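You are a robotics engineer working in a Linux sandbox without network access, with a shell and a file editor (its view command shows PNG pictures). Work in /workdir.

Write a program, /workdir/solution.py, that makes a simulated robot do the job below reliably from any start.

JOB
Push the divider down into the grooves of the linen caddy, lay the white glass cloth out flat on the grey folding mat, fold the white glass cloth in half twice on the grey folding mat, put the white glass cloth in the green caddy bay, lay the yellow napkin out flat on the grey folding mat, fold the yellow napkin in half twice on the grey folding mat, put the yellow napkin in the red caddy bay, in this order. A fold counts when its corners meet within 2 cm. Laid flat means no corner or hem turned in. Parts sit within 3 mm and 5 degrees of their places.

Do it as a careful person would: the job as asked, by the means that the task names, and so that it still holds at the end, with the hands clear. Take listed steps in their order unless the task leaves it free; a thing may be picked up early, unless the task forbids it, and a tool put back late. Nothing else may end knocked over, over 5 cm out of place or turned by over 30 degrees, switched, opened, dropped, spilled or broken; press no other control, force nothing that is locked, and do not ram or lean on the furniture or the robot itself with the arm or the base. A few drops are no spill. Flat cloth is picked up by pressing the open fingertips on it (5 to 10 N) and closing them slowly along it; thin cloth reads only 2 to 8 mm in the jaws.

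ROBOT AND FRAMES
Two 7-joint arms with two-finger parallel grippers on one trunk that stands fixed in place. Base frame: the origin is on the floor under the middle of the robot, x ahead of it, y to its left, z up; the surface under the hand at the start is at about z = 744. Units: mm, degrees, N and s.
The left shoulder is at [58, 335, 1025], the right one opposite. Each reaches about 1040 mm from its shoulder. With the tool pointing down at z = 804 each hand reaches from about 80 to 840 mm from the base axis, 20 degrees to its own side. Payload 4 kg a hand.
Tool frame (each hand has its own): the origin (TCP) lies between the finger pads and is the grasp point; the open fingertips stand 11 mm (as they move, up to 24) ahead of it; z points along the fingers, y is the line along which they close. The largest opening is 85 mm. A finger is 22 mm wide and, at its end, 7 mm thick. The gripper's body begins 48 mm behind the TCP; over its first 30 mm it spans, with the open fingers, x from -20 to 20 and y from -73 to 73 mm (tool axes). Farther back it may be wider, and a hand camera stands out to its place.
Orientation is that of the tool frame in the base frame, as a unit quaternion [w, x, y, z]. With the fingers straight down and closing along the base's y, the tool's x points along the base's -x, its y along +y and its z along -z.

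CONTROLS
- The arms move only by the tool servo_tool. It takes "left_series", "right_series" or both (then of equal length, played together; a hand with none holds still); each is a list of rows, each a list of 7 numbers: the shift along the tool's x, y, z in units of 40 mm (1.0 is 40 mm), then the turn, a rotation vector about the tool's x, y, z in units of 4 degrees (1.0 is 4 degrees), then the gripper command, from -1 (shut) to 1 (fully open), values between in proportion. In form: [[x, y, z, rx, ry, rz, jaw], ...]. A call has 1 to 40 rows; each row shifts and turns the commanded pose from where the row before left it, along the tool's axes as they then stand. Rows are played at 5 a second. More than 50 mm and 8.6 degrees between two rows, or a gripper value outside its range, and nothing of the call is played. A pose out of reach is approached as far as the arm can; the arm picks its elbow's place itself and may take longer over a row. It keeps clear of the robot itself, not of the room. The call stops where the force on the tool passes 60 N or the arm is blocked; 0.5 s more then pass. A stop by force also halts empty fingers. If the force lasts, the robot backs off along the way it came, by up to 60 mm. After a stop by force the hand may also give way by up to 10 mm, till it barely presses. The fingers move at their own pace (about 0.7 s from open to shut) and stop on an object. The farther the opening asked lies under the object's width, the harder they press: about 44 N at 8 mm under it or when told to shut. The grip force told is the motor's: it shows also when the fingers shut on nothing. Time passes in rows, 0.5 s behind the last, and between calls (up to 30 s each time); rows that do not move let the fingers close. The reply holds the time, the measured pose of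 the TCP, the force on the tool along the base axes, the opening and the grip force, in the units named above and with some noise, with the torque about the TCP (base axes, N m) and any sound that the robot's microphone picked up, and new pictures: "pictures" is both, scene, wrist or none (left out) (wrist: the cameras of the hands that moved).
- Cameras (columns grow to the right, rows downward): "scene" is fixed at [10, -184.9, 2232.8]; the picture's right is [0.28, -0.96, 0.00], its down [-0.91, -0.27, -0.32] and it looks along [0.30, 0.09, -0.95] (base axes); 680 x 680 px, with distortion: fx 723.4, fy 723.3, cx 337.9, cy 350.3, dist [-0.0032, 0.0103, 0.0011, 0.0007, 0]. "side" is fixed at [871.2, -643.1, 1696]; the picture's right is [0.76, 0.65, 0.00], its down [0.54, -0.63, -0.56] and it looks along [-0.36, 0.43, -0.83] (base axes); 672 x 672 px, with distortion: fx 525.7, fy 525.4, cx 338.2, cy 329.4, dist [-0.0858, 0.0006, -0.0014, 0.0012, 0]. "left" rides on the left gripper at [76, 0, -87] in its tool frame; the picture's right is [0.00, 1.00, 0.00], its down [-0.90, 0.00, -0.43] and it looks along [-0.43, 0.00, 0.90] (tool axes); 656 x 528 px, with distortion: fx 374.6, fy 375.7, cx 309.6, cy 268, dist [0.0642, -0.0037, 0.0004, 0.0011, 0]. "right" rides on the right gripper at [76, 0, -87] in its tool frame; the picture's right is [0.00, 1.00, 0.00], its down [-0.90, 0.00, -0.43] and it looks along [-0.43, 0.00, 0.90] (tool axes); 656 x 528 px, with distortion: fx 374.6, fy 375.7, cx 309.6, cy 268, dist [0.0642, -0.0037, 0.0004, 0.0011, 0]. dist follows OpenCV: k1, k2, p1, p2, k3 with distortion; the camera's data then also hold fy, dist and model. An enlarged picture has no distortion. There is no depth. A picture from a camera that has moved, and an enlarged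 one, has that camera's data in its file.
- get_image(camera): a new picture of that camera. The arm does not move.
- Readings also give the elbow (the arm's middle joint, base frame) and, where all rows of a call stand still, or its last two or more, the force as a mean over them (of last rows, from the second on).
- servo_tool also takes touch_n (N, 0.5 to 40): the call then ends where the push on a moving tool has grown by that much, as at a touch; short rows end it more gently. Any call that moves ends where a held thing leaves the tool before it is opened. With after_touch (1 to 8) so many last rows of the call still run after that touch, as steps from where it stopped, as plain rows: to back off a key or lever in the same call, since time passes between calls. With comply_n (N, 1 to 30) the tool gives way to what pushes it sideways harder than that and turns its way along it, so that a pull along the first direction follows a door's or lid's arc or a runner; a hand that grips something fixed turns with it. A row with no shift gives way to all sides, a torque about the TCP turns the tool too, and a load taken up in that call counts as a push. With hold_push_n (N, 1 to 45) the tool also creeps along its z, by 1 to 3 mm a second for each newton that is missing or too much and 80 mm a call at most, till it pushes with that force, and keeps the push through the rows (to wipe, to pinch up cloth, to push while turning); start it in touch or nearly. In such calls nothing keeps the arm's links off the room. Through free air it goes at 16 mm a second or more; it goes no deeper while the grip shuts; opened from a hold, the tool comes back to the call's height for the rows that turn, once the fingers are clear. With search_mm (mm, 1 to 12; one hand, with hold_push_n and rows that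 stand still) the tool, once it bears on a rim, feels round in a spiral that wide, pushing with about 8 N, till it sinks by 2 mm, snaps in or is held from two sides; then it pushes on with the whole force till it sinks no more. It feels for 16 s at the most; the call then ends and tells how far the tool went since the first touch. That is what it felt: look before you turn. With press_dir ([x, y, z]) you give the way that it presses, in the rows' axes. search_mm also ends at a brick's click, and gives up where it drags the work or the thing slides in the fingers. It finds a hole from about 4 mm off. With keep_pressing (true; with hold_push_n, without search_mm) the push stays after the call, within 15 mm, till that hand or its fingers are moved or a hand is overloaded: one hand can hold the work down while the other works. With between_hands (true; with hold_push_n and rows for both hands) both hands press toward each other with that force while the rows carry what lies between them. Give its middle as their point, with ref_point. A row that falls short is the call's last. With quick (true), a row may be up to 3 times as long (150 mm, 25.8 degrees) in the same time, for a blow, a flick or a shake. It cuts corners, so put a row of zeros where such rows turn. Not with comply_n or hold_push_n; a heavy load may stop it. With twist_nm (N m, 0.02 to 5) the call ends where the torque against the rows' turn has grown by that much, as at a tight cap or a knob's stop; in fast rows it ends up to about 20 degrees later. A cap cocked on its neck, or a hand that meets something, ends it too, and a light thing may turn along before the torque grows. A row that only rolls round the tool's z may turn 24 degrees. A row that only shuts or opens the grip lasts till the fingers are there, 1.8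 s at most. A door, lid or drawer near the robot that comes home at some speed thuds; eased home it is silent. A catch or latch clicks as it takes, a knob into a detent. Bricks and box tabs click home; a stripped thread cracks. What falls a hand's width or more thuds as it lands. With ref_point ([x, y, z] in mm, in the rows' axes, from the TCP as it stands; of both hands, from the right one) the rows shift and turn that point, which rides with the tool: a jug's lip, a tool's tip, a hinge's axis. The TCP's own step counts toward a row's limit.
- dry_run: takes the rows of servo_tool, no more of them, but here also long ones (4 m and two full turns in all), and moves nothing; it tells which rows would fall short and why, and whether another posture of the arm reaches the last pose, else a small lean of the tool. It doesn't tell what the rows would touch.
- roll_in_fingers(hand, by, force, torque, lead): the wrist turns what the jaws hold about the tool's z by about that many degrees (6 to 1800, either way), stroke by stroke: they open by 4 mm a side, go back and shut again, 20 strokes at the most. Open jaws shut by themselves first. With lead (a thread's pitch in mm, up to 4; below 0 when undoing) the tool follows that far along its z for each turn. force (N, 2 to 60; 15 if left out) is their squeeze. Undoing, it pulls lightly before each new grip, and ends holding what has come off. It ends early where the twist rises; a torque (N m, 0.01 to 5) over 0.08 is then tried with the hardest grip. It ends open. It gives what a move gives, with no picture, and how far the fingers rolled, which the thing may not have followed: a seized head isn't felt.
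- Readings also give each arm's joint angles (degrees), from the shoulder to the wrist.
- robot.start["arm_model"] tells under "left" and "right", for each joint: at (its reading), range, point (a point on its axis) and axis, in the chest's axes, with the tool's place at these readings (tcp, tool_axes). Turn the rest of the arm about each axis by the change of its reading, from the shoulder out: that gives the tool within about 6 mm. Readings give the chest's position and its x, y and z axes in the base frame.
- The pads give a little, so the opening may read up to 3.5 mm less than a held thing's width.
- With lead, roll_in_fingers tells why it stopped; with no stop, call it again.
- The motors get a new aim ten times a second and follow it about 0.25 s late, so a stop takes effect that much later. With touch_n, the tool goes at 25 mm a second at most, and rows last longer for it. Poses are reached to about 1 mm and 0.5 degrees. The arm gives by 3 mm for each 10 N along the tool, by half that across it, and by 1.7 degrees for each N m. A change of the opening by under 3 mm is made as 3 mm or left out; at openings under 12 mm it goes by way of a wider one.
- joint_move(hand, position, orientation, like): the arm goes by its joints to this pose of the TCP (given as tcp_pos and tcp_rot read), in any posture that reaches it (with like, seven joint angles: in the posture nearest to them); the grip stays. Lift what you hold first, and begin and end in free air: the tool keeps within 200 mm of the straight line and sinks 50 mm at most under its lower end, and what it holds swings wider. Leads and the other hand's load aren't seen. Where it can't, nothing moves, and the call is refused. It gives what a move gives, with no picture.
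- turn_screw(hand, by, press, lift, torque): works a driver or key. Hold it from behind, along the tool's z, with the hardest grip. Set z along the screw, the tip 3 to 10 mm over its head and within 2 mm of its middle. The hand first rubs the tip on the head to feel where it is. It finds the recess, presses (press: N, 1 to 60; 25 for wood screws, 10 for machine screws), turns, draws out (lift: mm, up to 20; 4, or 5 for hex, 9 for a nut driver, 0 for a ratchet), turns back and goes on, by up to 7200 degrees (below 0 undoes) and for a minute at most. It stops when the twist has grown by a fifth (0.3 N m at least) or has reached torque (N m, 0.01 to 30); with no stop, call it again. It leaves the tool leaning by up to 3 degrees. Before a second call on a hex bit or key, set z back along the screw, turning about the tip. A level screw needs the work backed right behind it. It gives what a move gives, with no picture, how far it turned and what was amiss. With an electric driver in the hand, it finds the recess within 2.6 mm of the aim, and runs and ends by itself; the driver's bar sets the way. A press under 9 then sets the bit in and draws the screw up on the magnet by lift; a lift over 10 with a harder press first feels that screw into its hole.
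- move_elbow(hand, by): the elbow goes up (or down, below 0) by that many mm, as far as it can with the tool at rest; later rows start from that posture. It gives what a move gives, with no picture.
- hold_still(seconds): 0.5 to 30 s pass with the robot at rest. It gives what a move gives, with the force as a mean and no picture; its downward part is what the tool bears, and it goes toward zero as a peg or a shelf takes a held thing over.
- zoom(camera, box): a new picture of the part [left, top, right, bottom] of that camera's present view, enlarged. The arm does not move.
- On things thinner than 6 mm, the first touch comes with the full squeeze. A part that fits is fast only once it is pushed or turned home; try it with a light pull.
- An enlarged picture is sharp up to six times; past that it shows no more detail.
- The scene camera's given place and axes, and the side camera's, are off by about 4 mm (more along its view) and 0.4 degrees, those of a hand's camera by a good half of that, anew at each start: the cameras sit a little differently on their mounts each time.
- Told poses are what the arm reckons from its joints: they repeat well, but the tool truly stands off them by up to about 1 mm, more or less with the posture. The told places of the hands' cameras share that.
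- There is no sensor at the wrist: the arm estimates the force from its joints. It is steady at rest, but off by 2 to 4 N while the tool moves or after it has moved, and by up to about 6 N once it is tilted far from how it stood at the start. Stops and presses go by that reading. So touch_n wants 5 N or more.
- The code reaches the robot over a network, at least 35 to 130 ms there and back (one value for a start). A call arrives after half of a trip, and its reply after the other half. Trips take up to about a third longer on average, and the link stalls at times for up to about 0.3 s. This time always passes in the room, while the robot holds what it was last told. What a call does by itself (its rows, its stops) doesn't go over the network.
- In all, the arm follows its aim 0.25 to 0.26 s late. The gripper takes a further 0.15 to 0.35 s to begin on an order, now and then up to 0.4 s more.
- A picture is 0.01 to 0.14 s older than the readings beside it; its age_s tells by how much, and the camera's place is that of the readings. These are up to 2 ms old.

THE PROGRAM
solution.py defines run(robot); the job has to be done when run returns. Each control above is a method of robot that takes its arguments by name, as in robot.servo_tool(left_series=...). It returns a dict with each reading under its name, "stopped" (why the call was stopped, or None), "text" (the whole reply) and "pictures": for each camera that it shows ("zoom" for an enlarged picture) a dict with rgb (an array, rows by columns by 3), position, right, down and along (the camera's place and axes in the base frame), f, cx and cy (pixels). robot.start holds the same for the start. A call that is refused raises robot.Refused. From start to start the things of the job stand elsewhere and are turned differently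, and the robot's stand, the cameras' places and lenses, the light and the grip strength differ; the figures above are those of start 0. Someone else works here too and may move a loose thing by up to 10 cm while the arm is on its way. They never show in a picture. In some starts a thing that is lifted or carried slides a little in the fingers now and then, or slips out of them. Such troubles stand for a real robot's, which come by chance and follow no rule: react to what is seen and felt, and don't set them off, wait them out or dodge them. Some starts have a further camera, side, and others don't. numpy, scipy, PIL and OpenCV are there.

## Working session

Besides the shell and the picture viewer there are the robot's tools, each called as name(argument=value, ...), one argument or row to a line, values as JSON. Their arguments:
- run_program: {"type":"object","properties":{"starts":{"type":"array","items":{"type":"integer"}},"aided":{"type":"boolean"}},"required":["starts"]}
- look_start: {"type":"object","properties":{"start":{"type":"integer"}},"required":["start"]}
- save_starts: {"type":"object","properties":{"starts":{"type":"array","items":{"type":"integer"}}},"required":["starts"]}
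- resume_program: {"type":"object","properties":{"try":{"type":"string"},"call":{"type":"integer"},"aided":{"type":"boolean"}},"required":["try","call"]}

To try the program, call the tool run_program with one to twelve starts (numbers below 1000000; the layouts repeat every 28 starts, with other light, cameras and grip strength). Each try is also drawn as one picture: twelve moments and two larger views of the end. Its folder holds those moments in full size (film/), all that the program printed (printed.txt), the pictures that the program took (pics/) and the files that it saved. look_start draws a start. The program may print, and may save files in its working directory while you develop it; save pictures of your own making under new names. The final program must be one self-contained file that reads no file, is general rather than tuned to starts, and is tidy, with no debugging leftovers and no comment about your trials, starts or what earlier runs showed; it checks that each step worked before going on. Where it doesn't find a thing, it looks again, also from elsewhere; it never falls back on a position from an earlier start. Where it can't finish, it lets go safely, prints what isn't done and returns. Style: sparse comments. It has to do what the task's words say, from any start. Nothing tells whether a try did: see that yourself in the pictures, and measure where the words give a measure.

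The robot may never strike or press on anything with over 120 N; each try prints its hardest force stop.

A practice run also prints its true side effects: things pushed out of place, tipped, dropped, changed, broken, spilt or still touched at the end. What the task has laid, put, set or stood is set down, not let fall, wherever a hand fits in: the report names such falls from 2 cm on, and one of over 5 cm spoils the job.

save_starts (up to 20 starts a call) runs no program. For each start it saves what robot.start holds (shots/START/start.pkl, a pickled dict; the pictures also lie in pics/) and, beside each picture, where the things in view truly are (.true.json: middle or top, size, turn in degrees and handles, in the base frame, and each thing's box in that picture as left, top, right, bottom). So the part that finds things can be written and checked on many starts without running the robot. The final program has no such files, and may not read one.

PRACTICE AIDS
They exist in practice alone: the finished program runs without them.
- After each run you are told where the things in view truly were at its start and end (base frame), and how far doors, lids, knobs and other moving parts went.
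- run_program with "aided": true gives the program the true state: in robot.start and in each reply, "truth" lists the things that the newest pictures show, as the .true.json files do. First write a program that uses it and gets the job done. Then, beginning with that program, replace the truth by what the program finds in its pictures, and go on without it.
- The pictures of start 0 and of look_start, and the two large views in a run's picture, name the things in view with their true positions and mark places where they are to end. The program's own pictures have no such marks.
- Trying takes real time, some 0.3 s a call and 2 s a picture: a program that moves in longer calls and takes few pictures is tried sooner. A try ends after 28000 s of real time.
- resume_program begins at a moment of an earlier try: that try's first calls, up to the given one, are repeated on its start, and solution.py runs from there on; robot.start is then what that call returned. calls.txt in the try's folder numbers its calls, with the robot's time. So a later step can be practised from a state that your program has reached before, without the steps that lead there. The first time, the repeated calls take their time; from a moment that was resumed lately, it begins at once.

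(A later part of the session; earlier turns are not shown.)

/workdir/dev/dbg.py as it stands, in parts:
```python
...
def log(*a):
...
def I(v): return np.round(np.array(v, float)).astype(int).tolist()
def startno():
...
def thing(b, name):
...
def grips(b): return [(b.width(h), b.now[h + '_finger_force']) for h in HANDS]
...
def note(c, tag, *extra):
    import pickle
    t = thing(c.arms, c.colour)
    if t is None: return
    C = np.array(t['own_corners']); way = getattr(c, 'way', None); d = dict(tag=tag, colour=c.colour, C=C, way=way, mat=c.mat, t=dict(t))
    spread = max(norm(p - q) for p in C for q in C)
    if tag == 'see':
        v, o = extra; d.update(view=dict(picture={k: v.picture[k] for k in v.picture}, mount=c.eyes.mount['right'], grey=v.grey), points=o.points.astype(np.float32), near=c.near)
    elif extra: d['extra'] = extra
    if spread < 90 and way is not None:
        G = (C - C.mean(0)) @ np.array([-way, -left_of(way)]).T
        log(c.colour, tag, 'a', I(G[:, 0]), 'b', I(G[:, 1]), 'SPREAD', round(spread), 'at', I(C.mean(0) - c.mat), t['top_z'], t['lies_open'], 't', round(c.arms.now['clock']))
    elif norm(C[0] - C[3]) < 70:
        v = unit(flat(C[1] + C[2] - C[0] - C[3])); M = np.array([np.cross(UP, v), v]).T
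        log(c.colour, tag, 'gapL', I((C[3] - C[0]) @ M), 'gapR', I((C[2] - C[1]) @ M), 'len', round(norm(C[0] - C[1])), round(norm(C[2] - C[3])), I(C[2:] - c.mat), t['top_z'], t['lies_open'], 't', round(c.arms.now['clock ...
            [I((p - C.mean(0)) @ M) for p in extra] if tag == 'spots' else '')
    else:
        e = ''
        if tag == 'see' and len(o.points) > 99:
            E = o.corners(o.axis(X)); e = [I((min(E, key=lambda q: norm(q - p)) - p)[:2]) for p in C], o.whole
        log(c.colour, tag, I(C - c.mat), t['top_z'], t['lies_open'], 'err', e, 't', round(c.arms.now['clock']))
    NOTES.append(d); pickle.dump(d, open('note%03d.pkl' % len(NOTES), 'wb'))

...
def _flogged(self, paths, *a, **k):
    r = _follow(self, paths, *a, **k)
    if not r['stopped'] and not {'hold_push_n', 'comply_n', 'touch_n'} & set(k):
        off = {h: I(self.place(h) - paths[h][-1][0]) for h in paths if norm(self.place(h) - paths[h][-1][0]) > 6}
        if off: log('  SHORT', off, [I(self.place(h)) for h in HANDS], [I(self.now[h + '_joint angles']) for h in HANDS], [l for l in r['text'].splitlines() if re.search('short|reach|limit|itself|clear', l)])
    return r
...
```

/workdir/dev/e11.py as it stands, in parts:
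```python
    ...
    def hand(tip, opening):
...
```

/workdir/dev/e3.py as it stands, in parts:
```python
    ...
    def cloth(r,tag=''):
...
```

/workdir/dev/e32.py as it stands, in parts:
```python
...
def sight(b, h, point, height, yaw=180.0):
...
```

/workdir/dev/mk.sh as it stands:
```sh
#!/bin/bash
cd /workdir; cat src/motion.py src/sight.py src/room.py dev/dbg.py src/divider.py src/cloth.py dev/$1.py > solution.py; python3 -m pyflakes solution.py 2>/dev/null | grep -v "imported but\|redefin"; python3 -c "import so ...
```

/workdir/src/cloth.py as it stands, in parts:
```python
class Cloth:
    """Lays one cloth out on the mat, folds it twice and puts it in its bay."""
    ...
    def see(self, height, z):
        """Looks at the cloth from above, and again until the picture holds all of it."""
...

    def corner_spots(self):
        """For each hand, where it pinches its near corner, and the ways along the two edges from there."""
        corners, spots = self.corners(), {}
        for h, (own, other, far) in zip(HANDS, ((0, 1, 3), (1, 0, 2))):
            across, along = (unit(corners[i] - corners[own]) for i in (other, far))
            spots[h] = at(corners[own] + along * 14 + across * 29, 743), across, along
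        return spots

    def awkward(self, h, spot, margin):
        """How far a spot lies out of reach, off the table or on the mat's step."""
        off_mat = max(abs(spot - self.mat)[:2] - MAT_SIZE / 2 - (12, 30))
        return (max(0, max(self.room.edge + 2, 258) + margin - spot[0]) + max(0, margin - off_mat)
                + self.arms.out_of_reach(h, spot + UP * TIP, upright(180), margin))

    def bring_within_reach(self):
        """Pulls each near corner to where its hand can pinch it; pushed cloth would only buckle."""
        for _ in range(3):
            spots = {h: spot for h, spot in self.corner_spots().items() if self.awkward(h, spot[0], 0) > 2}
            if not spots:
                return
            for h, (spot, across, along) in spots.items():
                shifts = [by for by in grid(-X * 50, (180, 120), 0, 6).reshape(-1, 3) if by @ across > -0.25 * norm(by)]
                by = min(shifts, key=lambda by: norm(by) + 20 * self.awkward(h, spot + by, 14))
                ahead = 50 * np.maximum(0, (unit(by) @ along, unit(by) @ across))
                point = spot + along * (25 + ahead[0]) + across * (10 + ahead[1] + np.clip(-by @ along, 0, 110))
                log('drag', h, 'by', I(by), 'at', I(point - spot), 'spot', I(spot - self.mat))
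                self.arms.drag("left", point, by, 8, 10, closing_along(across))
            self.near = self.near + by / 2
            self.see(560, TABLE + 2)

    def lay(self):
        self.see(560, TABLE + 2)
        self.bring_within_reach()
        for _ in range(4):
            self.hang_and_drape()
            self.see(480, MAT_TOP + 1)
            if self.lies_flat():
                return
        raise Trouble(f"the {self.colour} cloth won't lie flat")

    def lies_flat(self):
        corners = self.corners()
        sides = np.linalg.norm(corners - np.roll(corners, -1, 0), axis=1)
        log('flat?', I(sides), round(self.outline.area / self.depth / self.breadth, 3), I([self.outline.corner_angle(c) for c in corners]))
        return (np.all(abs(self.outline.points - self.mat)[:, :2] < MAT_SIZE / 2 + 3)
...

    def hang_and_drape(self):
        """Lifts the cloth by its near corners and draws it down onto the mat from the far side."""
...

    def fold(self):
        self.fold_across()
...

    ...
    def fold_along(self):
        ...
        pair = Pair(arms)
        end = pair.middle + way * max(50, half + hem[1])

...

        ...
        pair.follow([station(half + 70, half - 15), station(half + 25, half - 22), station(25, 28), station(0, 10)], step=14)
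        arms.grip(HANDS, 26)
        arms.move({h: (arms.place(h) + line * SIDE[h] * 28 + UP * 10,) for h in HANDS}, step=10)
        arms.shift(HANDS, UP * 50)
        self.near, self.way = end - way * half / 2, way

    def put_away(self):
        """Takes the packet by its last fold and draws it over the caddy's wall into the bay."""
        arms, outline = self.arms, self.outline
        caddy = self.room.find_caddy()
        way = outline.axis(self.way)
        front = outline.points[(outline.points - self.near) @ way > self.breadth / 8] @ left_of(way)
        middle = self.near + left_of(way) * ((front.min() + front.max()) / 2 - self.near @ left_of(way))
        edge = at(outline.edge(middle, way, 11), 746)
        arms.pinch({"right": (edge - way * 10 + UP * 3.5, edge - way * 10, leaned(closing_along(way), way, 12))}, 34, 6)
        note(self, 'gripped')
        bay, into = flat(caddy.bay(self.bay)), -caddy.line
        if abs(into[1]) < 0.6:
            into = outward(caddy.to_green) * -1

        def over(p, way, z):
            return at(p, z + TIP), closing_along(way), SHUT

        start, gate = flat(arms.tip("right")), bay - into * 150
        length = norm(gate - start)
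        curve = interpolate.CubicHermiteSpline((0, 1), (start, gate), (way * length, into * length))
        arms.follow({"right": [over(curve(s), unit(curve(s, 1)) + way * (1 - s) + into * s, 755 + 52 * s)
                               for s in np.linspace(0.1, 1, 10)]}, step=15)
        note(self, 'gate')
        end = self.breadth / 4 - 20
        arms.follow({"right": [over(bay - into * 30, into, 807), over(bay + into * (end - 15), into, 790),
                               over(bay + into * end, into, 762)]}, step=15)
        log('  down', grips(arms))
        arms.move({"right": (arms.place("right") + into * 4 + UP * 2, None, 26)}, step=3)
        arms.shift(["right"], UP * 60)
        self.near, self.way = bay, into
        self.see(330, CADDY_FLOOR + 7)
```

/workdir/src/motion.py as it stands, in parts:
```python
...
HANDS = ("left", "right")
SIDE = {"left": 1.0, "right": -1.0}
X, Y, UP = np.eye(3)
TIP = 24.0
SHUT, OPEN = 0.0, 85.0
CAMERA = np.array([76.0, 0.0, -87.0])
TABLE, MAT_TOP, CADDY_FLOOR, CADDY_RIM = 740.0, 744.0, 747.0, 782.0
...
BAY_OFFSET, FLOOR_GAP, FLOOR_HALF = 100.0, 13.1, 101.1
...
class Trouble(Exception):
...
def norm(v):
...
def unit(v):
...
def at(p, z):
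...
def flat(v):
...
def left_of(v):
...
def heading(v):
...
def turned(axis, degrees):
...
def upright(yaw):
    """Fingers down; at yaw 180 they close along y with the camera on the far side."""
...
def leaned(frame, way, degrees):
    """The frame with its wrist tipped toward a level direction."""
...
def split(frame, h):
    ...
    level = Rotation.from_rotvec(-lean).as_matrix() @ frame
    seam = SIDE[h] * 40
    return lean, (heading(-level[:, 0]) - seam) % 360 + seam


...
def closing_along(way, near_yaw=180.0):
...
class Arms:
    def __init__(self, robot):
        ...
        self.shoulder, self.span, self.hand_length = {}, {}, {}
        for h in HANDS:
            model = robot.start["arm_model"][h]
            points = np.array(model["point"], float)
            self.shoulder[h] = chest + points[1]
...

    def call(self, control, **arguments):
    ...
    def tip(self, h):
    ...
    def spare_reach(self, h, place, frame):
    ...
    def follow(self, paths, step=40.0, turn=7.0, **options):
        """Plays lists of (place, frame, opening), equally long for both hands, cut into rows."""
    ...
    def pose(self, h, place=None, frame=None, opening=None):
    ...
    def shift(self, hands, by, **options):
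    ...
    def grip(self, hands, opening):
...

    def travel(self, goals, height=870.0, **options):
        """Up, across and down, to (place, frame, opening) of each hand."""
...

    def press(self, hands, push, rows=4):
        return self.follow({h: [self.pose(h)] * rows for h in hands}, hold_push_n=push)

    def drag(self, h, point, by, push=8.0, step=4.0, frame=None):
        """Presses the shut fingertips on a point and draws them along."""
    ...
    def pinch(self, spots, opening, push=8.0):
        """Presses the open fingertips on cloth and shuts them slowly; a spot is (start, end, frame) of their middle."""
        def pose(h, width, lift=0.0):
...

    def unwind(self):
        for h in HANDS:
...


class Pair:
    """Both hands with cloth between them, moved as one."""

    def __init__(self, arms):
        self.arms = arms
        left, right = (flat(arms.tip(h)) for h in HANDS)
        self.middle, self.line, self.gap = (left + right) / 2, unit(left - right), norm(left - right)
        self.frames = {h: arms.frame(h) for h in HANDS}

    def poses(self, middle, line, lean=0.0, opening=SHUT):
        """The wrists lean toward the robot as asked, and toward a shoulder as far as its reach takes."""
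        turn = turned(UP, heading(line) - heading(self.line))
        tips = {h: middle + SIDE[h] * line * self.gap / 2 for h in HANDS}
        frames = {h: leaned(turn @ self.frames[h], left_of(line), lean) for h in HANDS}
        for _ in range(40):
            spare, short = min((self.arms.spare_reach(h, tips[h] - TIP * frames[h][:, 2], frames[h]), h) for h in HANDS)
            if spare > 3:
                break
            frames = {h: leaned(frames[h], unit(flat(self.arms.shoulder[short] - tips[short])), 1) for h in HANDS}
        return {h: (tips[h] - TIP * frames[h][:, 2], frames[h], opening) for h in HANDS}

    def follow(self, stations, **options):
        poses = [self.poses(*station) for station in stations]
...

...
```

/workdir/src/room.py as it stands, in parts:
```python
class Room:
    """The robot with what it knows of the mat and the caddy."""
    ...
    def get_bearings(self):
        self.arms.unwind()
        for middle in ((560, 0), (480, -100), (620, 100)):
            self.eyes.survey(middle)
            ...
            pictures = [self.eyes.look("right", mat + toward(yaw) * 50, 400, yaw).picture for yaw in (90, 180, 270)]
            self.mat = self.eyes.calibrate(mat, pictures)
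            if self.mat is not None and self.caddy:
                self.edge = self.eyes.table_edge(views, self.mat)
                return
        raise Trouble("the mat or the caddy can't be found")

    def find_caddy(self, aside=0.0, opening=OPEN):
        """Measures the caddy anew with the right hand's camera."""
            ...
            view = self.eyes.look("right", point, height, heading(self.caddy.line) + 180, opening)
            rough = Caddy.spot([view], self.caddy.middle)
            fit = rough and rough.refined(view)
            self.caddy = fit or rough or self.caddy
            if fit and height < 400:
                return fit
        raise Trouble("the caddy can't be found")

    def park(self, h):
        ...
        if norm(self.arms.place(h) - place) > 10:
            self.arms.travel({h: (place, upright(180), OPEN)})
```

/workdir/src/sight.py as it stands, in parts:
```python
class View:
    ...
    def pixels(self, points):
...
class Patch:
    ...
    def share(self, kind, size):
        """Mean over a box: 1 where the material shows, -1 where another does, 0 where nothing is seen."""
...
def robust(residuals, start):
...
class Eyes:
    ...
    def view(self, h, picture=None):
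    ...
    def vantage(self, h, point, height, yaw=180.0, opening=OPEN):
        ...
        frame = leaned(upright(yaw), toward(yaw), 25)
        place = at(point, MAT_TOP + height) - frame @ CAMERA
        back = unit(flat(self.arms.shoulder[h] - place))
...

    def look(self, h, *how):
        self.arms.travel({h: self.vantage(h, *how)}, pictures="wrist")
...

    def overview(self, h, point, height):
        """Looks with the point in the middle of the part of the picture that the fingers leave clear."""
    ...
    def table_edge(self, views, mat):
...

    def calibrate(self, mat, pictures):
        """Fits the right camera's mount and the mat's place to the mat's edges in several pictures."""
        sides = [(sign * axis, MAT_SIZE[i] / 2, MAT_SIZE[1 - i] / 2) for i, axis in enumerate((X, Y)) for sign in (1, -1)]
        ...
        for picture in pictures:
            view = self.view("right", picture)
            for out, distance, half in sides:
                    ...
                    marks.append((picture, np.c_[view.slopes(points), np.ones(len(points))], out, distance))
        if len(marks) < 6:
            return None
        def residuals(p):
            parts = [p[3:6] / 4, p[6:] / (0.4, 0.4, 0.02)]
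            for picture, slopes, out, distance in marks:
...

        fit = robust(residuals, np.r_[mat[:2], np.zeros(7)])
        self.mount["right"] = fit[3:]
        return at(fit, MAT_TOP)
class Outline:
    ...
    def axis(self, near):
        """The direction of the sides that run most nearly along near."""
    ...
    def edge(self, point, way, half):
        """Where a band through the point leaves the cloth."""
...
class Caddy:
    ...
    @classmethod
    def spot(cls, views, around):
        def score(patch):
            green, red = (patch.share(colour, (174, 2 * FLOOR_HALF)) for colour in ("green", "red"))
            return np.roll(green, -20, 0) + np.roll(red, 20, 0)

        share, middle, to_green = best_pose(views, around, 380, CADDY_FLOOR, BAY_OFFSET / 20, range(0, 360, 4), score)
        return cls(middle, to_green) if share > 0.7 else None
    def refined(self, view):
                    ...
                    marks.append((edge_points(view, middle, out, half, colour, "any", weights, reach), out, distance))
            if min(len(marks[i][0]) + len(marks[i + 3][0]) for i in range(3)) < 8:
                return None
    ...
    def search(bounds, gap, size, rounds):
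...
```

View /workdir/pics/m.png

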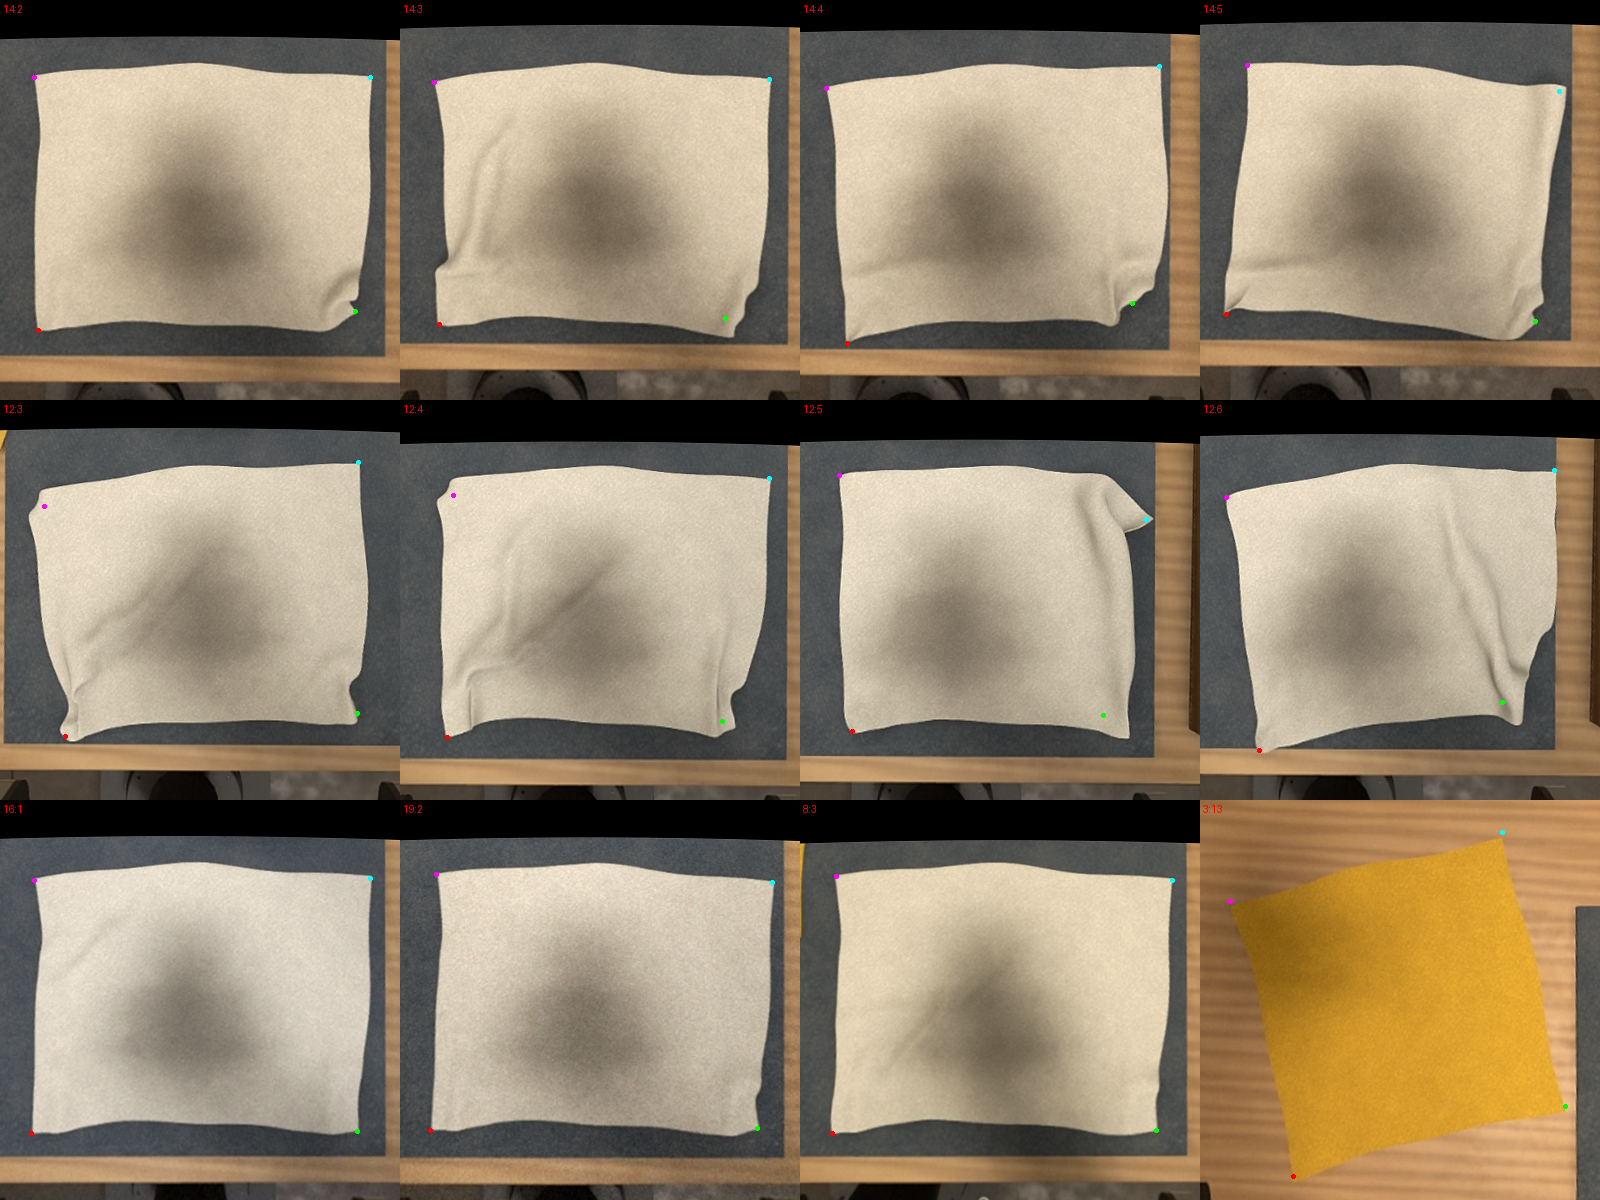

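```bash
cd /workdir; python3 - <<'E'
def sub(p, pairs):
    s=open(p).read()
    for a,b in pairs:
        if isinstance(a,tuple):
            i=s.index(a[0]); j=s.index(a[1],i) if a[1] else len(s); s=s[:i]+b+s[j:]
        else:
            assert a in s,a; s=s.replace(a,b)
    open(p,'w').write(s)
open('dev/sub.py','w').write('''def sub(p, pairs):
    s=open(p).read()
    for a,b in pairs:
        if isinstance(a,tuple):
            i=s.index(a[0]); j=s.index(a[1],i) if a[1] else len(s); s=s[:i]+b+s[j:]
        else:
            assert a in s,a; s=s.replace(a,b)
    open(p,'w').write(s)
''')
sub('src/motion.py',[
("seam = SIDE[h] * 40","seam = -SIDE[h] * 30"),
(("    def travel(self","    def press(self"),'''    def drawn_in(self, h, place, frame):
        """The place, or the nearest on the level way to the shoulder that the arm reaches."""
        back = unit(flat(self.shoulder[h] - place))
        while self.spare_reach(h, place, frame) < 3 and norm(flat(place - self.shoulder[h])) > 200:
            place = place + back * 5
        return place

    def travel(self, goals, height=870.0, **options):
        """Up, across and down, to (place, frame, opening) of each hand."""
        paths = {}
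        for h, goal in goals.items():
            ends = self.pose(h), self.pose(h, *goal)
            paths[h] = [(self.drawn_in(h, at(p, max(p[2], height)), f), f, w) for p, f, w in ends] + [ends[1]]
        return self.follow(paths, **options)

'''),
(("    def unwind(self)","class Pair"),'''    def unwind(self, h, place):
        """Goes by the joints to the place, elbow up and fingers down."""
        x, y, z, w = Rotation.from_matrix(upright(180)).as_quat()
        self.call("joint_move", hand=h, position=[float(v) for v in place],
                  orientation=[float(v) for v in (w, x, y, z)], like=[-25, 15, -30, 95, 8, 72, -10])


'''),
(("    def poses(self, middle","    def follow(self, stations"),'''    def poses(self, middle, line, lean=0.0, opening=SHUT):
        """The wrists lean about their line as asked, and farther where the reach takes it."""
        turn = turned(UP, heading(line) - heading(self.line))
        tips = {h: middle + SIDE[h] * line * self.gap / 2 for h in HANDS}
        for lean in np.arange(lean, 45):
            frames = {h: leaned(turn @ self.frames[h], left_of(line), lean) for h in HANDS}
            poses = {h: (tips[h] - TIP * frames[h][:, 2], frames[h], opening) for h in HANDS}
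            if min(self.arms.spare_reach(h, *poses[h][:2]) for h in HANDS) > 3:
                break
        return poses

'''),
])
sub('src/sight.py',[
(('''        place = at(point, MAT_TOP + height) - frame @ CAMERA''','''    def look(self'''),'''        return self.arms.drawn_in(h, at(point, MAT_TOP + height) - frame @ CAMERA, frame), frame, opening

'''),
('''    def calibrate(self, mat, pictures):
        """Fits the right camera's mount and the mat's place to the mat's edges in several pictures."""''','''    def calibrate(self, h, mat, pictures):
        """Fits a camera's mount to the mat's edges; several pictures give the mat's place too."""'''),
('view = self.view("right", picture)','view = self.view(h, picture)'),
("if len(marks) < 6:","if len(marks) < 2 * len(pictures):"),
("parts = [p[3:6] / 4, p[6:] / (0.4, 0.4, 0.02)]","parts = [p[3:6] / 4, p[6:] / (0.4, 0.4, 0.02), (p[:3] - start[:3]) * (20 if len(pictures) == 1 else 0)]"),
('''        fit = robust(residuals, np.r_[mat[:2], np.zeros(7)])
        self.mount["right"] = fit[3:]''','''        start = np.r_[mat[:2], np.zeros(7)]
        fit = robust(residuals, start)
        self.mount[h] = fit[3:]'''),
(('''            green, red = (patch.share''','''        share, middle'''),'''            patch.mask["green"] |= patch.mask["white"] & filled
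            green, red = (patch.share(colour, (174, 2 * FLOOR_HALF)) for colour in ("green", "red"))
            return np.roll(green, -20, 0) + np.roll(red, 20, 0)

'''),
("def spot(cls, views, around):","def spot(cls, views, around, filled=False):"),
("if min(len(marks[i][0]) + len(marks[i + 3][0]) for i in range(3)) < 8:","if min(len(marks[i][0]) + len(marks[i + 3][0]) for i in range(3)) < 8:"),
])
sub('src/room.py',[
("        self.arms.unwind()\n","        for h in HANDS:\n            self.arms.unwind(h, (430, SIDE[h] * 330, 1020))\n"),
('self.eyes.calibrate(mat, pictures)','self.eyes.calibrate("right", mat, pictures)'),
('''                self.edge = self.eyes.table_edge(views, self.mat)
''','''                self.edge = self.eyes.table_edge(views, self.mat)
                self.park("right")
                self.eyes.calibrate("left", self.mat, [self.eyes.overview("left", self.mat + Y * 120, 560).picture])
                self.park("left")
'''),
("def find_caddy(self, aside=0.0, opening=OPEN):","def find_caddy(self, aside=0.0, opening=OPEN, filled=False):"),
("Caddy.spot([view], self.caddy.middle)","Caddy.spot([view], self.caddy.middle, filled)"),
("            self.caddy = fit or rough or self.caddy\n","            log('caddy', height, rough and I(rough.middle), fit and (I(fit.middle), round(heading(fit.line))), thing(self.arms, 'linen') and thing(self.arms, 'linen')['centre'])\n            import pickle; pickle.dump((dict(view.picture), self.eyes.mount['right'], view.grey, self.caddy.middle, thing(self.arms, 'linen')), open('caddy%d.pkl' % self.arms.now['clock'], 'wb'))\n            self.caddy = fit or rough or self.caddy\n"),
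("            if fit and height < 400:\n                return fit","            if (fit or filled and rough) and height < 400:\n                return self.caddy"),
('''            self.arms.travel({h: (place, upright(180), OPEN)})''','''            self.arms.travel({h: (place, upright(180), OPEN)})
            if max(abs(self.arms.now[h + "_joint angles"][i]) for i in (2, 4)) > 50:
                log('unwind', h, I(self.arms.now[h + "_joint angles"]))
                self.arms.unwind(h, place)'''),
])
sub('src/cloth.py',[
(("    def corner_spots(self)","    def awkward"),'''    def corner_spots(self, side=-X):
        """For each hand, where it pinches its corner on that side, and the ways along the two edges from there."""
        corners, spots = self.corners()[::-int(side[0])], {}
        for h, (own, other, opposite) in zip(HANDS, ((0, 1, 3), (1, 0, 2))):
            across, along = (unit(corners[i] - corners[own]) for i in (other, opposite))
            spots[h] = at(corners[own] + along * 15 + across * 30, 743), across, along
        return spots

'''),
("max(self.room.edge + 2, 258)","max(self.room.edge + 22, 258)"),
("if by @ across > -0.25 * norm(by)]","if by @ across > -0.25 * norm(by) and norm(by) > 35]"),
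(("        for _ in range(4):\n            self.hang_and_drape()","    def lies_flat"),'''        side = -X
        for _ in range(5):
            self.hang_and_drape(side)
            self.see(480, MAT_TOP + 1)
            if self.lies_flat() and not getattr(self, 'again', 0):
                return
            side = -side
            self.again = 0
        raise Trouble(f"the {self.colour} cloth won't lie flat")

'''),
(("    def hang_and_drape(self)","    def fold(self)"),'''    def hang_and_drape(self, side):
        """Lifts the cloth by its corners on that side and draws it down onto the mat from the other."""
        arms, depth = self.arms, self.depth
        spots = self.corner_spots(side)
        lean = min(lean for lean in range(0, 41, 2) if lean == 40 or all(
            arms.spare_reach(h, p + UP * TIP, leaned(upright(180), -X, lean)) > 0 for h, (p, _, _) in spots.items()))
        arms.pinch({h: (p, p + across * 22, leaned(closing_along(across), left_of(across) * -SIDE[h], lean))
                    for h, (p, across, _) in spots.items()}, 44)
        pair = Pair(arms, lean)
        if not pair.follow([(at(pair.middle - side * 8, 783), pair.line, lean)], step=15):
            pair.follow([(at(pair.middle, 750), pair.line)])
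            arms.grip(HANDS, 40)
            arms.shift(HANDS, UP * 40)
            return
        pair.gap = self.breadth - 97
        goal, top = flat(self.mat - Y * 10), 750 + depth
        start, end = goal - side * 165, goal + side * (depth / 2 - 10)

        def station(p, z, lean, line=Y):
            return at(p, z), line, -lean * side[0]

        rise, way = pair.middle - side * 70, start - pair.middle
        pair.follow([station(rise + way * 0.1, 935, 10, pair.line), station(rise + way * 0.35, top, 15, pair.line)]
                    + [station(start, top, 15)] * 6, step=30)
        log('  hang', grips(arms), I(corners(arms, self.colour) - at(start, 745)))
        pair.follow([station(start + side * 15, top - 74, 15), station(start + side * 90, top - 100, 15),
                     station(start + side * 180, top - 170, 10), station(end - side * 15, 790, 5), station(end, 772, 0)], step=16)
        pair.follow([station(end, 748, 0)], step=12)
        arms.press(HANDS, 8)
        arms.follow({h: [arms.pose(h, arms.place(h) + SIDE[h] * Y * w / 2, None, w) for w in (14, 22, 30, 38, 46, 52, 52)]
                     for h in HANDS}, hold_push_n=8)
        arms.shift(HANDS, UP * 35 - X * 5)
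        self.near = self.mat

'''),
("max(50, half + hem[1])","max(50, half + hem[1] - 65)"),
(("        arms.grip(HANDS, 26)\n","        self.near, self.way = end"),'''        arms.grip(HANDS, 26)
        pair.gap += 56
        pair.follow([(*station(0, 20), 0, 26), (*station(0, 70), 0, 26)], step=12)
        self.room.park("left")
        self.room.park("right")
'''),
(("    def put_away(self)",None),'''    def put_away(self):
        """Takes the packet by its last fold and draws it over the caddy's wall into the bay."""
        arms, outline = self.arms, self.outline
        caddy = self.room.find_caddy(filled=self.bay == "red")
        way = outline.axis(self.way)
        front = outline.points[(outline.points - self.near) @ way > self.breadth / 8] @ left_of(way)
        middle = self.near + left_of(way) * ((front.min() + front.max()) / 2 - self.near @ left_of(way))
        nose = at(outline.edge(middle, way, 25) - way * self.inset, 752)
        arms.pinch({"right": (nose, nose, upright(heading(way) + 180))}, self.w)
        note(self, 'gripped')
        bay = flat(caddy.bay(self.bay))
        into = min((-caddy.line, caddy.line, caddy.to_green, -caddy.to_green), key=lambda way: way[1])
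        beyond = (bay - caddy.middle) @ into > BAY_OFFSET / 2

        def over(p, way, z):
            return at(p, z + TIP), upright(heading(way) + 180), SHUT

        start, gate = flat(arms.tip("right")), bay - into * (150 + 2 * BAY_OFFSET * beyond)
        length = norm(gate - start)
        curve = interpolate.CubicHermiteSpline((0, 1), (start, gate), (way * length, into * length))
        arms.follow({"right": [over(curve(s), unit(curve(s, 1)) + way * (1 - s) + into * s, 755 + 52 * s)
                               for s in np.linspace(0.1, 1, 10)]}, step=15)
        note(self, 'gate')
        end = min(self.breadth / 4 - 8, 74 if abs(into @ caddy.to_green) > 0.5 else 84)
        route = [(-240, 807), (-140, 838), (-60, 838)] if beyond else [(-30, 807)]
        arms.follow({"right": [over(bay + into * along, into, z) for along, z in route + [(end - 10, 790), (end, 756)]]}, step=15)
        note(self, 'down')
        log('  down', grips(arms))
        arms.press(["right"], 6)
        arms.follow({"right": [arms.pose("right", opening=w) for w in (14, 22, 30, 38, self.w, self.w)]}, hold_push_n=6)
        arms.shift(["right"], UP * 80)
        self.near, self.way = bay, into
        self.see(330, CADDY_FLOOR + 7)
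'''),
])
sub('src/motion.py',[
("    def __init__(self, arms):\n        self.arms = arms\n        left, right","    def __init__(self, arms, lean=0.0):\n        self.arms = arms\n        left, right"),
("self.frames = {h: arms.frame(h) for h in HANDS}","self.frames = {h: leaned(arms.frame(h), left_of(self.line), -lean) for h in HANDS}"),
])
sub('dev/dbg.py',[("mount=c.eyes.mount['right'], grey=v.grey)","mount=c.eyes.mount['left' if v.grey is c.eyes.grey['left'] else 'right'], grey=v.grey)"),
("log('  SHORT', off, [I(self.place(h)) for h in HANDS], [I(self.now[h + '_joint angles']) for h in HANDS], [l for l in r['text'].splitlines() if re.search('short|reach|limit|itself|clear', l)])",
 "log('  SHORT', off, [(I(self.place(h)), I(self.now[h + '_joint angles'])) for h in off], 'REACH' if 'out of reach' in r['text'] else '')"),
("if norm(self.place(h) - paths[h][-1][0]) > 6}","if norm(self.place(h) - paths[h][-1][0]) > 11}")])
E
cat > dev/e40.py <<'E'

def oblique(c, tag):
    import pickle
    C = corners(c.arms, c.colour); u = left_of(c.way); p = C.mean(0) + u * 45
    frame = upright(heading(c.way) + 12); eye = at(p - c.way * 130 - u * 70, 745 + 270)
    c.arms.travel({'right': (eye - frame @ CAMERA, frame, OPEN)}, pictures='wrist'); v = c.eyes.view('right')
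    px = v.pixels(at(p + c.way * 20, 750)); r = 150
    zr = c.arms.robot.zoom(camera='right', box=[int(max(0, px[0] - r)), int(max(0, px[1] - r * .8)), int(min(655, px[0] + r)), int(min(527, px[1] + r * .8))])
    pickle.dump(dict(C=C, way=c.way, picture=dict(v.picture), zoom=dict(zr['pictures']['zoom']), mount=c.eyes.mount['right'], grey=v.grey), open('close_%s_%s.pkl' % (c.colour, tag), 'wb'))

def nudges(c):
    v = c.way; u = left_of(v); M = np.array([-v, -u]).T
    for i in range(3):
        C = corners(c.arms, c.colour); G = C @ M
        fan = (G[0, 1] * 1.2 + G[3, 1] * .8 - G[1, 1] - G[2, 1]) / 2; da = G[0, 0] - G[1, 0]
        if abs(fan) > 5: p, d = C[0] + v * 28 + u * (c.depth / 2 - 38 if fan > 0 else 25), u * np.clip(fan, -28, 28)
        elif da > 9: p, d = C[0] + v * 28 + u * 30, v * min(20, da * 1.2)
        else: break
        c.arms.drag('right', at(p, 750), d + unit(d) * 1.5, 5, 3, upright(heading(v) + 180))
        log('  slide', I(d @ M), 'moved', I(((corners(c.arms, c.colour) - C) @ M)[[0, 3, 2, 1]]))
        c.see(330, MAT_TOP + 7)

def run(robot):
    room = Room(robot); room.get_bearings()
    log('mat', I(room.mat), thing(room.arms, 'mat')['top'], 'edge', room.edge - room.mat[0], room.arms.now['clock'], np.round(room.eyes.mount['left'], 1))
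    for k, args in enumerate((('white', 280, 360, 'green'), ('yellow', 302, 299, 'red'))):
        c = Cloth(room, *args); c.again = (startno() % 2 == k) and startno() % 28 in (12, 19, 3, 14); c.inset, c.w = 11, 46
        try:
            c.lay(); c.fold(); oblique(c, 'fold'); nudges(c); c.put_away()
        except Trouble as t: log('TROUBLE', t); return
E
dev/mk.sh e40; grep -n "unwind" src/*.py
```

```text
src/motion.py:246:    def unwind(self, h, place):
src/room.py:13:            self.arms.unwind(h, (430, SIDE[h] * 330, 1020))
src/room.py:50:                log('unwind', h, I(self.arms.now[h + "_joint angles"]))
src/room.py:51:                self.arms.unwind(h, place)
```

run_program(
  starts=[18,6,12,14,3,16],
  aided=true,
)

```text
start 18: the program ran to its end; ended at 474 s after 168 calls; force stops 0; side effects: none; picture: runs/046_start18/film.png
truly, at the start (base frame, mm): linen caddy middle [624.0, -434.0, 761.0], turned -173.0 degrees; divider middle [817.0, 83.0, 781.0], turned -85.0 degrees; white glass cloth middle [531.0, 399.0, 741.0], its own corners [[443.0, 619.0, 741.0], [355.0, 273.0, 716.0], [611.0, 186.0, 746.0], [710.0, 534.0, 741.0]], 100% lying open; grey folding mat top [585.0, 5.0, 744.0], turned -90.0 degrees; green caddy bay top [613.0, -335.0, 747.0], turned -173.0 degrees; yellow napkin middle [797.0, 333.0, 741.0], its own corners [[679.0, 521.0, 741.0], [613.0, 225.0, 742.0], [908.0, 153.0, 741.0], [974.0, 448.0, 742.0]], 100% lying open; red caddy bay top [635.0, -533.0, 747.0], turned -173.0 degrees; slotted rest middle [817.0, 83.0, 752.0], turned -85.0 degrees
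truly, at the end (base frame, mm): linen caddy middle [624.0, -434.0, 761.0], turned -173.0 degrees; divider middle [817.0, 83.0, 781.0], turned -85.0 degrees; white glass cloth middle [619.0, -324.0, 755.0], its own corners [[548.0, -272.0, 752.0], [542.0, -299.0, 748.0], [571.0, -246.0, 786.0], [570.0, -249.0, 792.0]], 27% lying open; grey folding mat top [585.0, 5.0, 744.0], turned -90.0 degrees; green caddy bay top [613.0, -335.0, 747.0], turned -173.0 degrees; yellow napkin middle [639.0, -541.0, 757.0], its own corners [[590.0, -487.0, 758.0], [586.0, -480.0, 748.0], [556.0, -472.0, 748.0], [581.0, -469.0, 750.0]], 25% lying open; red caddy bay top [636.0, -533.0, 747.0], turned -173.0 degrees; leaflet middle [919.0, -381.0, 873.0], turned -86.0 degrees

start 6: the program ran to its end; ended at 598 s after 219 calls; force stops 0; side effects: none; picture: runs/046_start6/film.png
truly, at the start (base frame, mm): linen caddy middle [518.0, -532.0, 761.0], turned -173.0 degrees; divider middle [746.0, -59.0, 781.0], turned -74.0 degrees; white glass cloth middle [455.0, 252.0, 742.0], its own corners [[302.0, 433.0, 741.0], [318.0, 72.0, 745.0], [599.0, 76.0, 746.0], [582.0, 437.0, 742.0]], 100% lying open; grey folding mat top [485.0, -95.0, 744.0], turned -90.0 degrees; green caddy bay top [506.0, -433.0, 747.0], turned -173.0 degrees; yellow napkin middle [701.0, 295.0, 740.0], its own corners [[557.0, 464.0, 741.0], [533.0, 163.0, 741.0], [835.0, 133.0, 741.0], [859.0, 435.0, 742.0]], 100% lying open; red caddy bay top [530.0, -631.0, 747.0], turned -173.0 degrees; leaflet middle [790.0, -409.0, 873.0], turned -87.0 degrees
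truly, at the end (base frame, mm): linen caddy middle [518.0, -532.0, 761.0], turned -173.0 degrees; divider middle [746.0, -59.0, 781.0], turned -74.0 degrees; white glass cloth middle [510.0, -430.0, 752.0], its own corners [[433.0, -356.0, 754.0], [437.0, -370.0, 748.0], [436.0, -346.0, 753.0], [437.0, -356.0, 752.0]], 27% lying open; grey folding mat top [485.0, -95.0, 744.0], turned -90.0 degrees; green caddy bay top [506.0, -433.0, 747.0], turned -173.0 degrees; yellow napkin middle [530.0, -638.0, 752.0], its own corners [[439.0, -635.0, 750.0], [450.0, -582.0, 748.0], [450.0, -562.0, 748.0], [463.0, -564.0, 752.0]], 28% lying open; red caddy bay top [530.0, -631.0, 747.0], turned -173.0 degrees; leaflet middle [790.0, -409.0, 873.0], turned -87.0 degrees

start 12: the program ran to its end; ended at 545 s after 188 calls; force stops 0; side effects: none; picture: runs/046_start12/film.png
truly, at the start (base frame, mm): linen caddy middle [592.0, -418.0, 761.0], turned -91.0 degrees; divider middle [741.0, -45.0, 781.0], turned -90.0 degrees; white glass cloth middle [478.0, 343.0, 741.0], its own corners [[307.0, 504.0, 732.0], [364.0, 149.0, 745.0], [642.0, 185.0, 743.0], [582.0, 542.0, 741.0]], 100% lying open; grey folding mat top [535.0, -45.0, 744.0], turned -90.0 degrees; green caddy bay top [492.0, -417.0, 747.0], turned -91.0 degrees; yellow napkin middle [744.0, 315.0, 741.0], its own corners [[668.0, 523.0, 741.0], [542.0, 248.0, 741.0], [815.0, 116.0, 741.0], [941.0, 391.0, 742.0]], 100% lying open; red caddy bay top [692.0, -419.0, 747.0], turned -91.0 degrees; slotted rest middle [741.0, -45.0, 752.0], turned -90.0 degrees
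truly, at the end (base frame, mm): linen caddy middle [592.0, -418.0, 761.0], turned -91.0 degrees; divider middle [741.0, -45.0, 781.0], turned -90.0 degrees; white glass cloth middle [496.0, -409.0, 754.0], its own corners [[411.0, -365.0, 750.0], [440.0, -347.0, 748.0], [438.0, -307.0, 748.0], [444.0, -307.0, 753.0]], 27% lying open; grey folding mat top [535.0, -45.0, 744.0], turned -90.0 degrees; green caddy bay top [492.0, -417.0, 747.0], turned -91.0 degrees; yellow napkin middle [692.0, -427.0, 752.0], its own corners [[621.0, -399.0, 749.0], [627.0, -359.0, 748.0], [634.0, -344.0, 748.0], [632.0, -338.0, 748.0]], 28% lying open; red caddy bay top [692.0, -419.0, 747.0], turned -91.0 degrees; leaflet middle [912.0, -310.0, 873.0], turned -91.0 degrees; slotted rest middle [741.0, -45.0, 752.0], turned -90.0 degrees

start 14: the program ran to its end; ended at 501 s after 181 calls; force stops 0; side effects: none; picture: runs/046_start14/film.png
truly, at the start (base frame, mm): linen caddy middle [601.0, -518.0, 761.0], turned -89.0 degrees; divider middle [796.0, -82.0, 781.0], turned -90.0 degrees; white glass cloth middle [525.0, 227.0, 741.0], its own corners [[379.0, 413.0, 741.0], [382.0, 52.0, 741.0], [662.0, 46.0, 746.0], [659.0, 407.0, 742.0]], 100% lying open; grey folding mat top [585.0, -145.0, 744.0], turned -90.0 degrees; green caddy bay top [501.0, -521.0, 747.0], turned -89.0 degrees; yellow napkin middle [767.0, 269.0, 740.0], its own corners [[592.0, 405.0, 741.0], [630.0, 105.0, 741.0], [932.0, 138.0, 741.0], [893.0, 438.0, 742.0]], 100% lying open; red caddy bay top [701.0, -516.0, 747.0], turned -89.0 degrees; slotted rest middle [796.0, -82.0, 752.0], turned -90.0 degrees
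truly, at the end (base frame, mm): linen caddy middle [601.0, -518.0, 761.0], turned -89.0 degrees; divider middle [796.0, -82.0, 781.0], turned -90.0 degrees; white glass cloth middle [502.0, -512.0, 753.0], its own corners [[406.0, -477.0, 748.0], [445.0, -427.0, 748.0], [450.0, -416.0, 751.0], [453.0, -414.0, 756.0]], 29% lying open; grey folding mat top [585.0, -145.0, 744.0], turned -90.0 degrees; green caddy bay top [501.0, -521.0, 747.0], turned -89.0 degrees; yellow napkin middle [704.0, -520.0, 752.0], its own corners [[628.0, -469.0, 751.0], [641.0, -456.0, 748.0], [643.0, -437.0, 748.0], [634.0, -433.0, 748.0]], 28% lying open; red caddy bay top [701.0, -516.0, 747.0], turned -89.0 degrees; leaflet middle [926.0, -496.0, 873.0], turned -88.0 degrees

start 3: the program ran to its end; ended at 570 s after 203 calls; force stops 0; side effects: none; picture: runs/046_start3/film.png
truly, at the start (base frame, mm): linen caddy middle [620.0, -468.0, 761.0], turned 78.0 degrees; divider middle [817.0, -36.0, 781.0], turned -87.0 degrees; white glass cloth middle [540.0, 294.0, 741.0], its own corners [[382.0, 471.0, 741.0], [408.0, 111.0, 747.0], [688.0, 123.0, 746.0], [662.0, 483.0, 741.0]], 100% lying open; grey folding mat top [585.0, -95.0, 744.0], turned -90.0 degrees; green caddy bay top [718.0, -489.0, 747.0], turned 78.0 degrees; yellow napkin middle [787.0, 273.0, 741.0], its own corners [[588.0, 372.0, 741.0], [686.0, 86.0, 746.0], [975.0, 178.0, 741.0], [877.0, 464.0, 742.0]], 100% lying open; red caddy bay top [522.0, -448.0, 747.0], turned 78.0 degrees
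truly, at the end (base frame, mm): linen caddy middle [620.0, -468.0, 761.0], turned 78.0 degrees; divider middle [817.0, -36.0, 781.0], turned -87.0 degrees; white glass cloth middle [714.0, -483.0, 754.0], its own corners [[667.0, -416.0, 753.0], [686.0, -393.0, 748.0], [684.0, -370.0, 760.0], [698.0, -373.0, 756.0]], 29% lying open; grey folding mat top [585.0, -95.0, 744.0], turned -90.0 degrees; green caddy bay top [718.0, -489.0, 747.0], turned 78.0 degrees; yellow napkin middle [525.0, -453.0, 751.0], its own corners [[434.0, -409.0, 749.0], [480.0, -374.0, 747.0], [480.0, -360.0, 749.0], [481.0, -358.0, 751.0]], 28% lying open; red caddy bay top [522.0, -448.0, 747.0], turned 78.0 degrees

start 16: the program ran to its end; ended at 491 s after 174 calls; force stops 0; side effects: none; picture: runs/046_start16/film.png
truly, at the start (base frame, mm): linen caddy middle [524.0, -381.0, 761.0], turned -95.0 degrees; divider middle [694.0, -80.0, 781.0], turned -91.0 degrees; white glass cloth middle [455.0, 419.0, 741.0], its own corners [[321.0, 614.0, 741.0], [301.0, 254.0, 741.0], [580.0, 229.0, 743.0], [600.0, 590.0, 741.0]], 100% lying open; grey folding mat top [485.0, 5.0, 744.0], turned -90.0 degrees; green caddy bay top [425.0, -372.0, 747.0], turned -95.0 degrees; yellow napkin middle [679.0, 360.0, 741.0], its own corners [[569.0, 553.0, 741.0], [491.0, 261.0, 741.0], [782.0, 176.0, 741.0], [861.0, 468.0, 742.0]], 100% lying open; red caddy bay top [624.0, -391.0, 747.0], turned -95.0 degrees; slotted rest middle [694.0, -80.0, 752.0], turned -91.0 degrees; leaflet middle [864.0, -266.0, 873.0], turned -90.0 degrees
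truly, at the end (base frame, mm): linen caddy middle [524.0, -381.0, 761.0], turned -95.0 degrees; divider middle [694.0, -80.0, 781.0], turned -91.0 degrees; white glass cloth middle [423.0, -376.0, 752.0], its own corners [[344.0, -310.0, 748.0], [378.0, -280.0, 748.0], [385.0, -274.0, 750.0], [389.0, -273.0, 751.0]], 28% lying open; grey folding mat top [485.0, 5.0, 744.0], turned -90.0 degrees; green caddy bay top [425.0, -372.0, 747.0], turned -95.0 degrees; yellow napkin middle [624.0, -390.0, 754.0], its own corners [[538.0, -335.0, 748.0], [550.0, -365.0, 748.0], [573.0, -300.0, 748.0], [575.0, -282.0, 748.0]], 29% lying open; red caddy bay top [624.0, -391.0, 747.0], turned -95.0 degrees; leaflet middle [864.0, -266.0, 873.0], turned -90.0 degrees; slotted rest middle [694.0, -80.0, 752.0], turned -91.0 degrees
```

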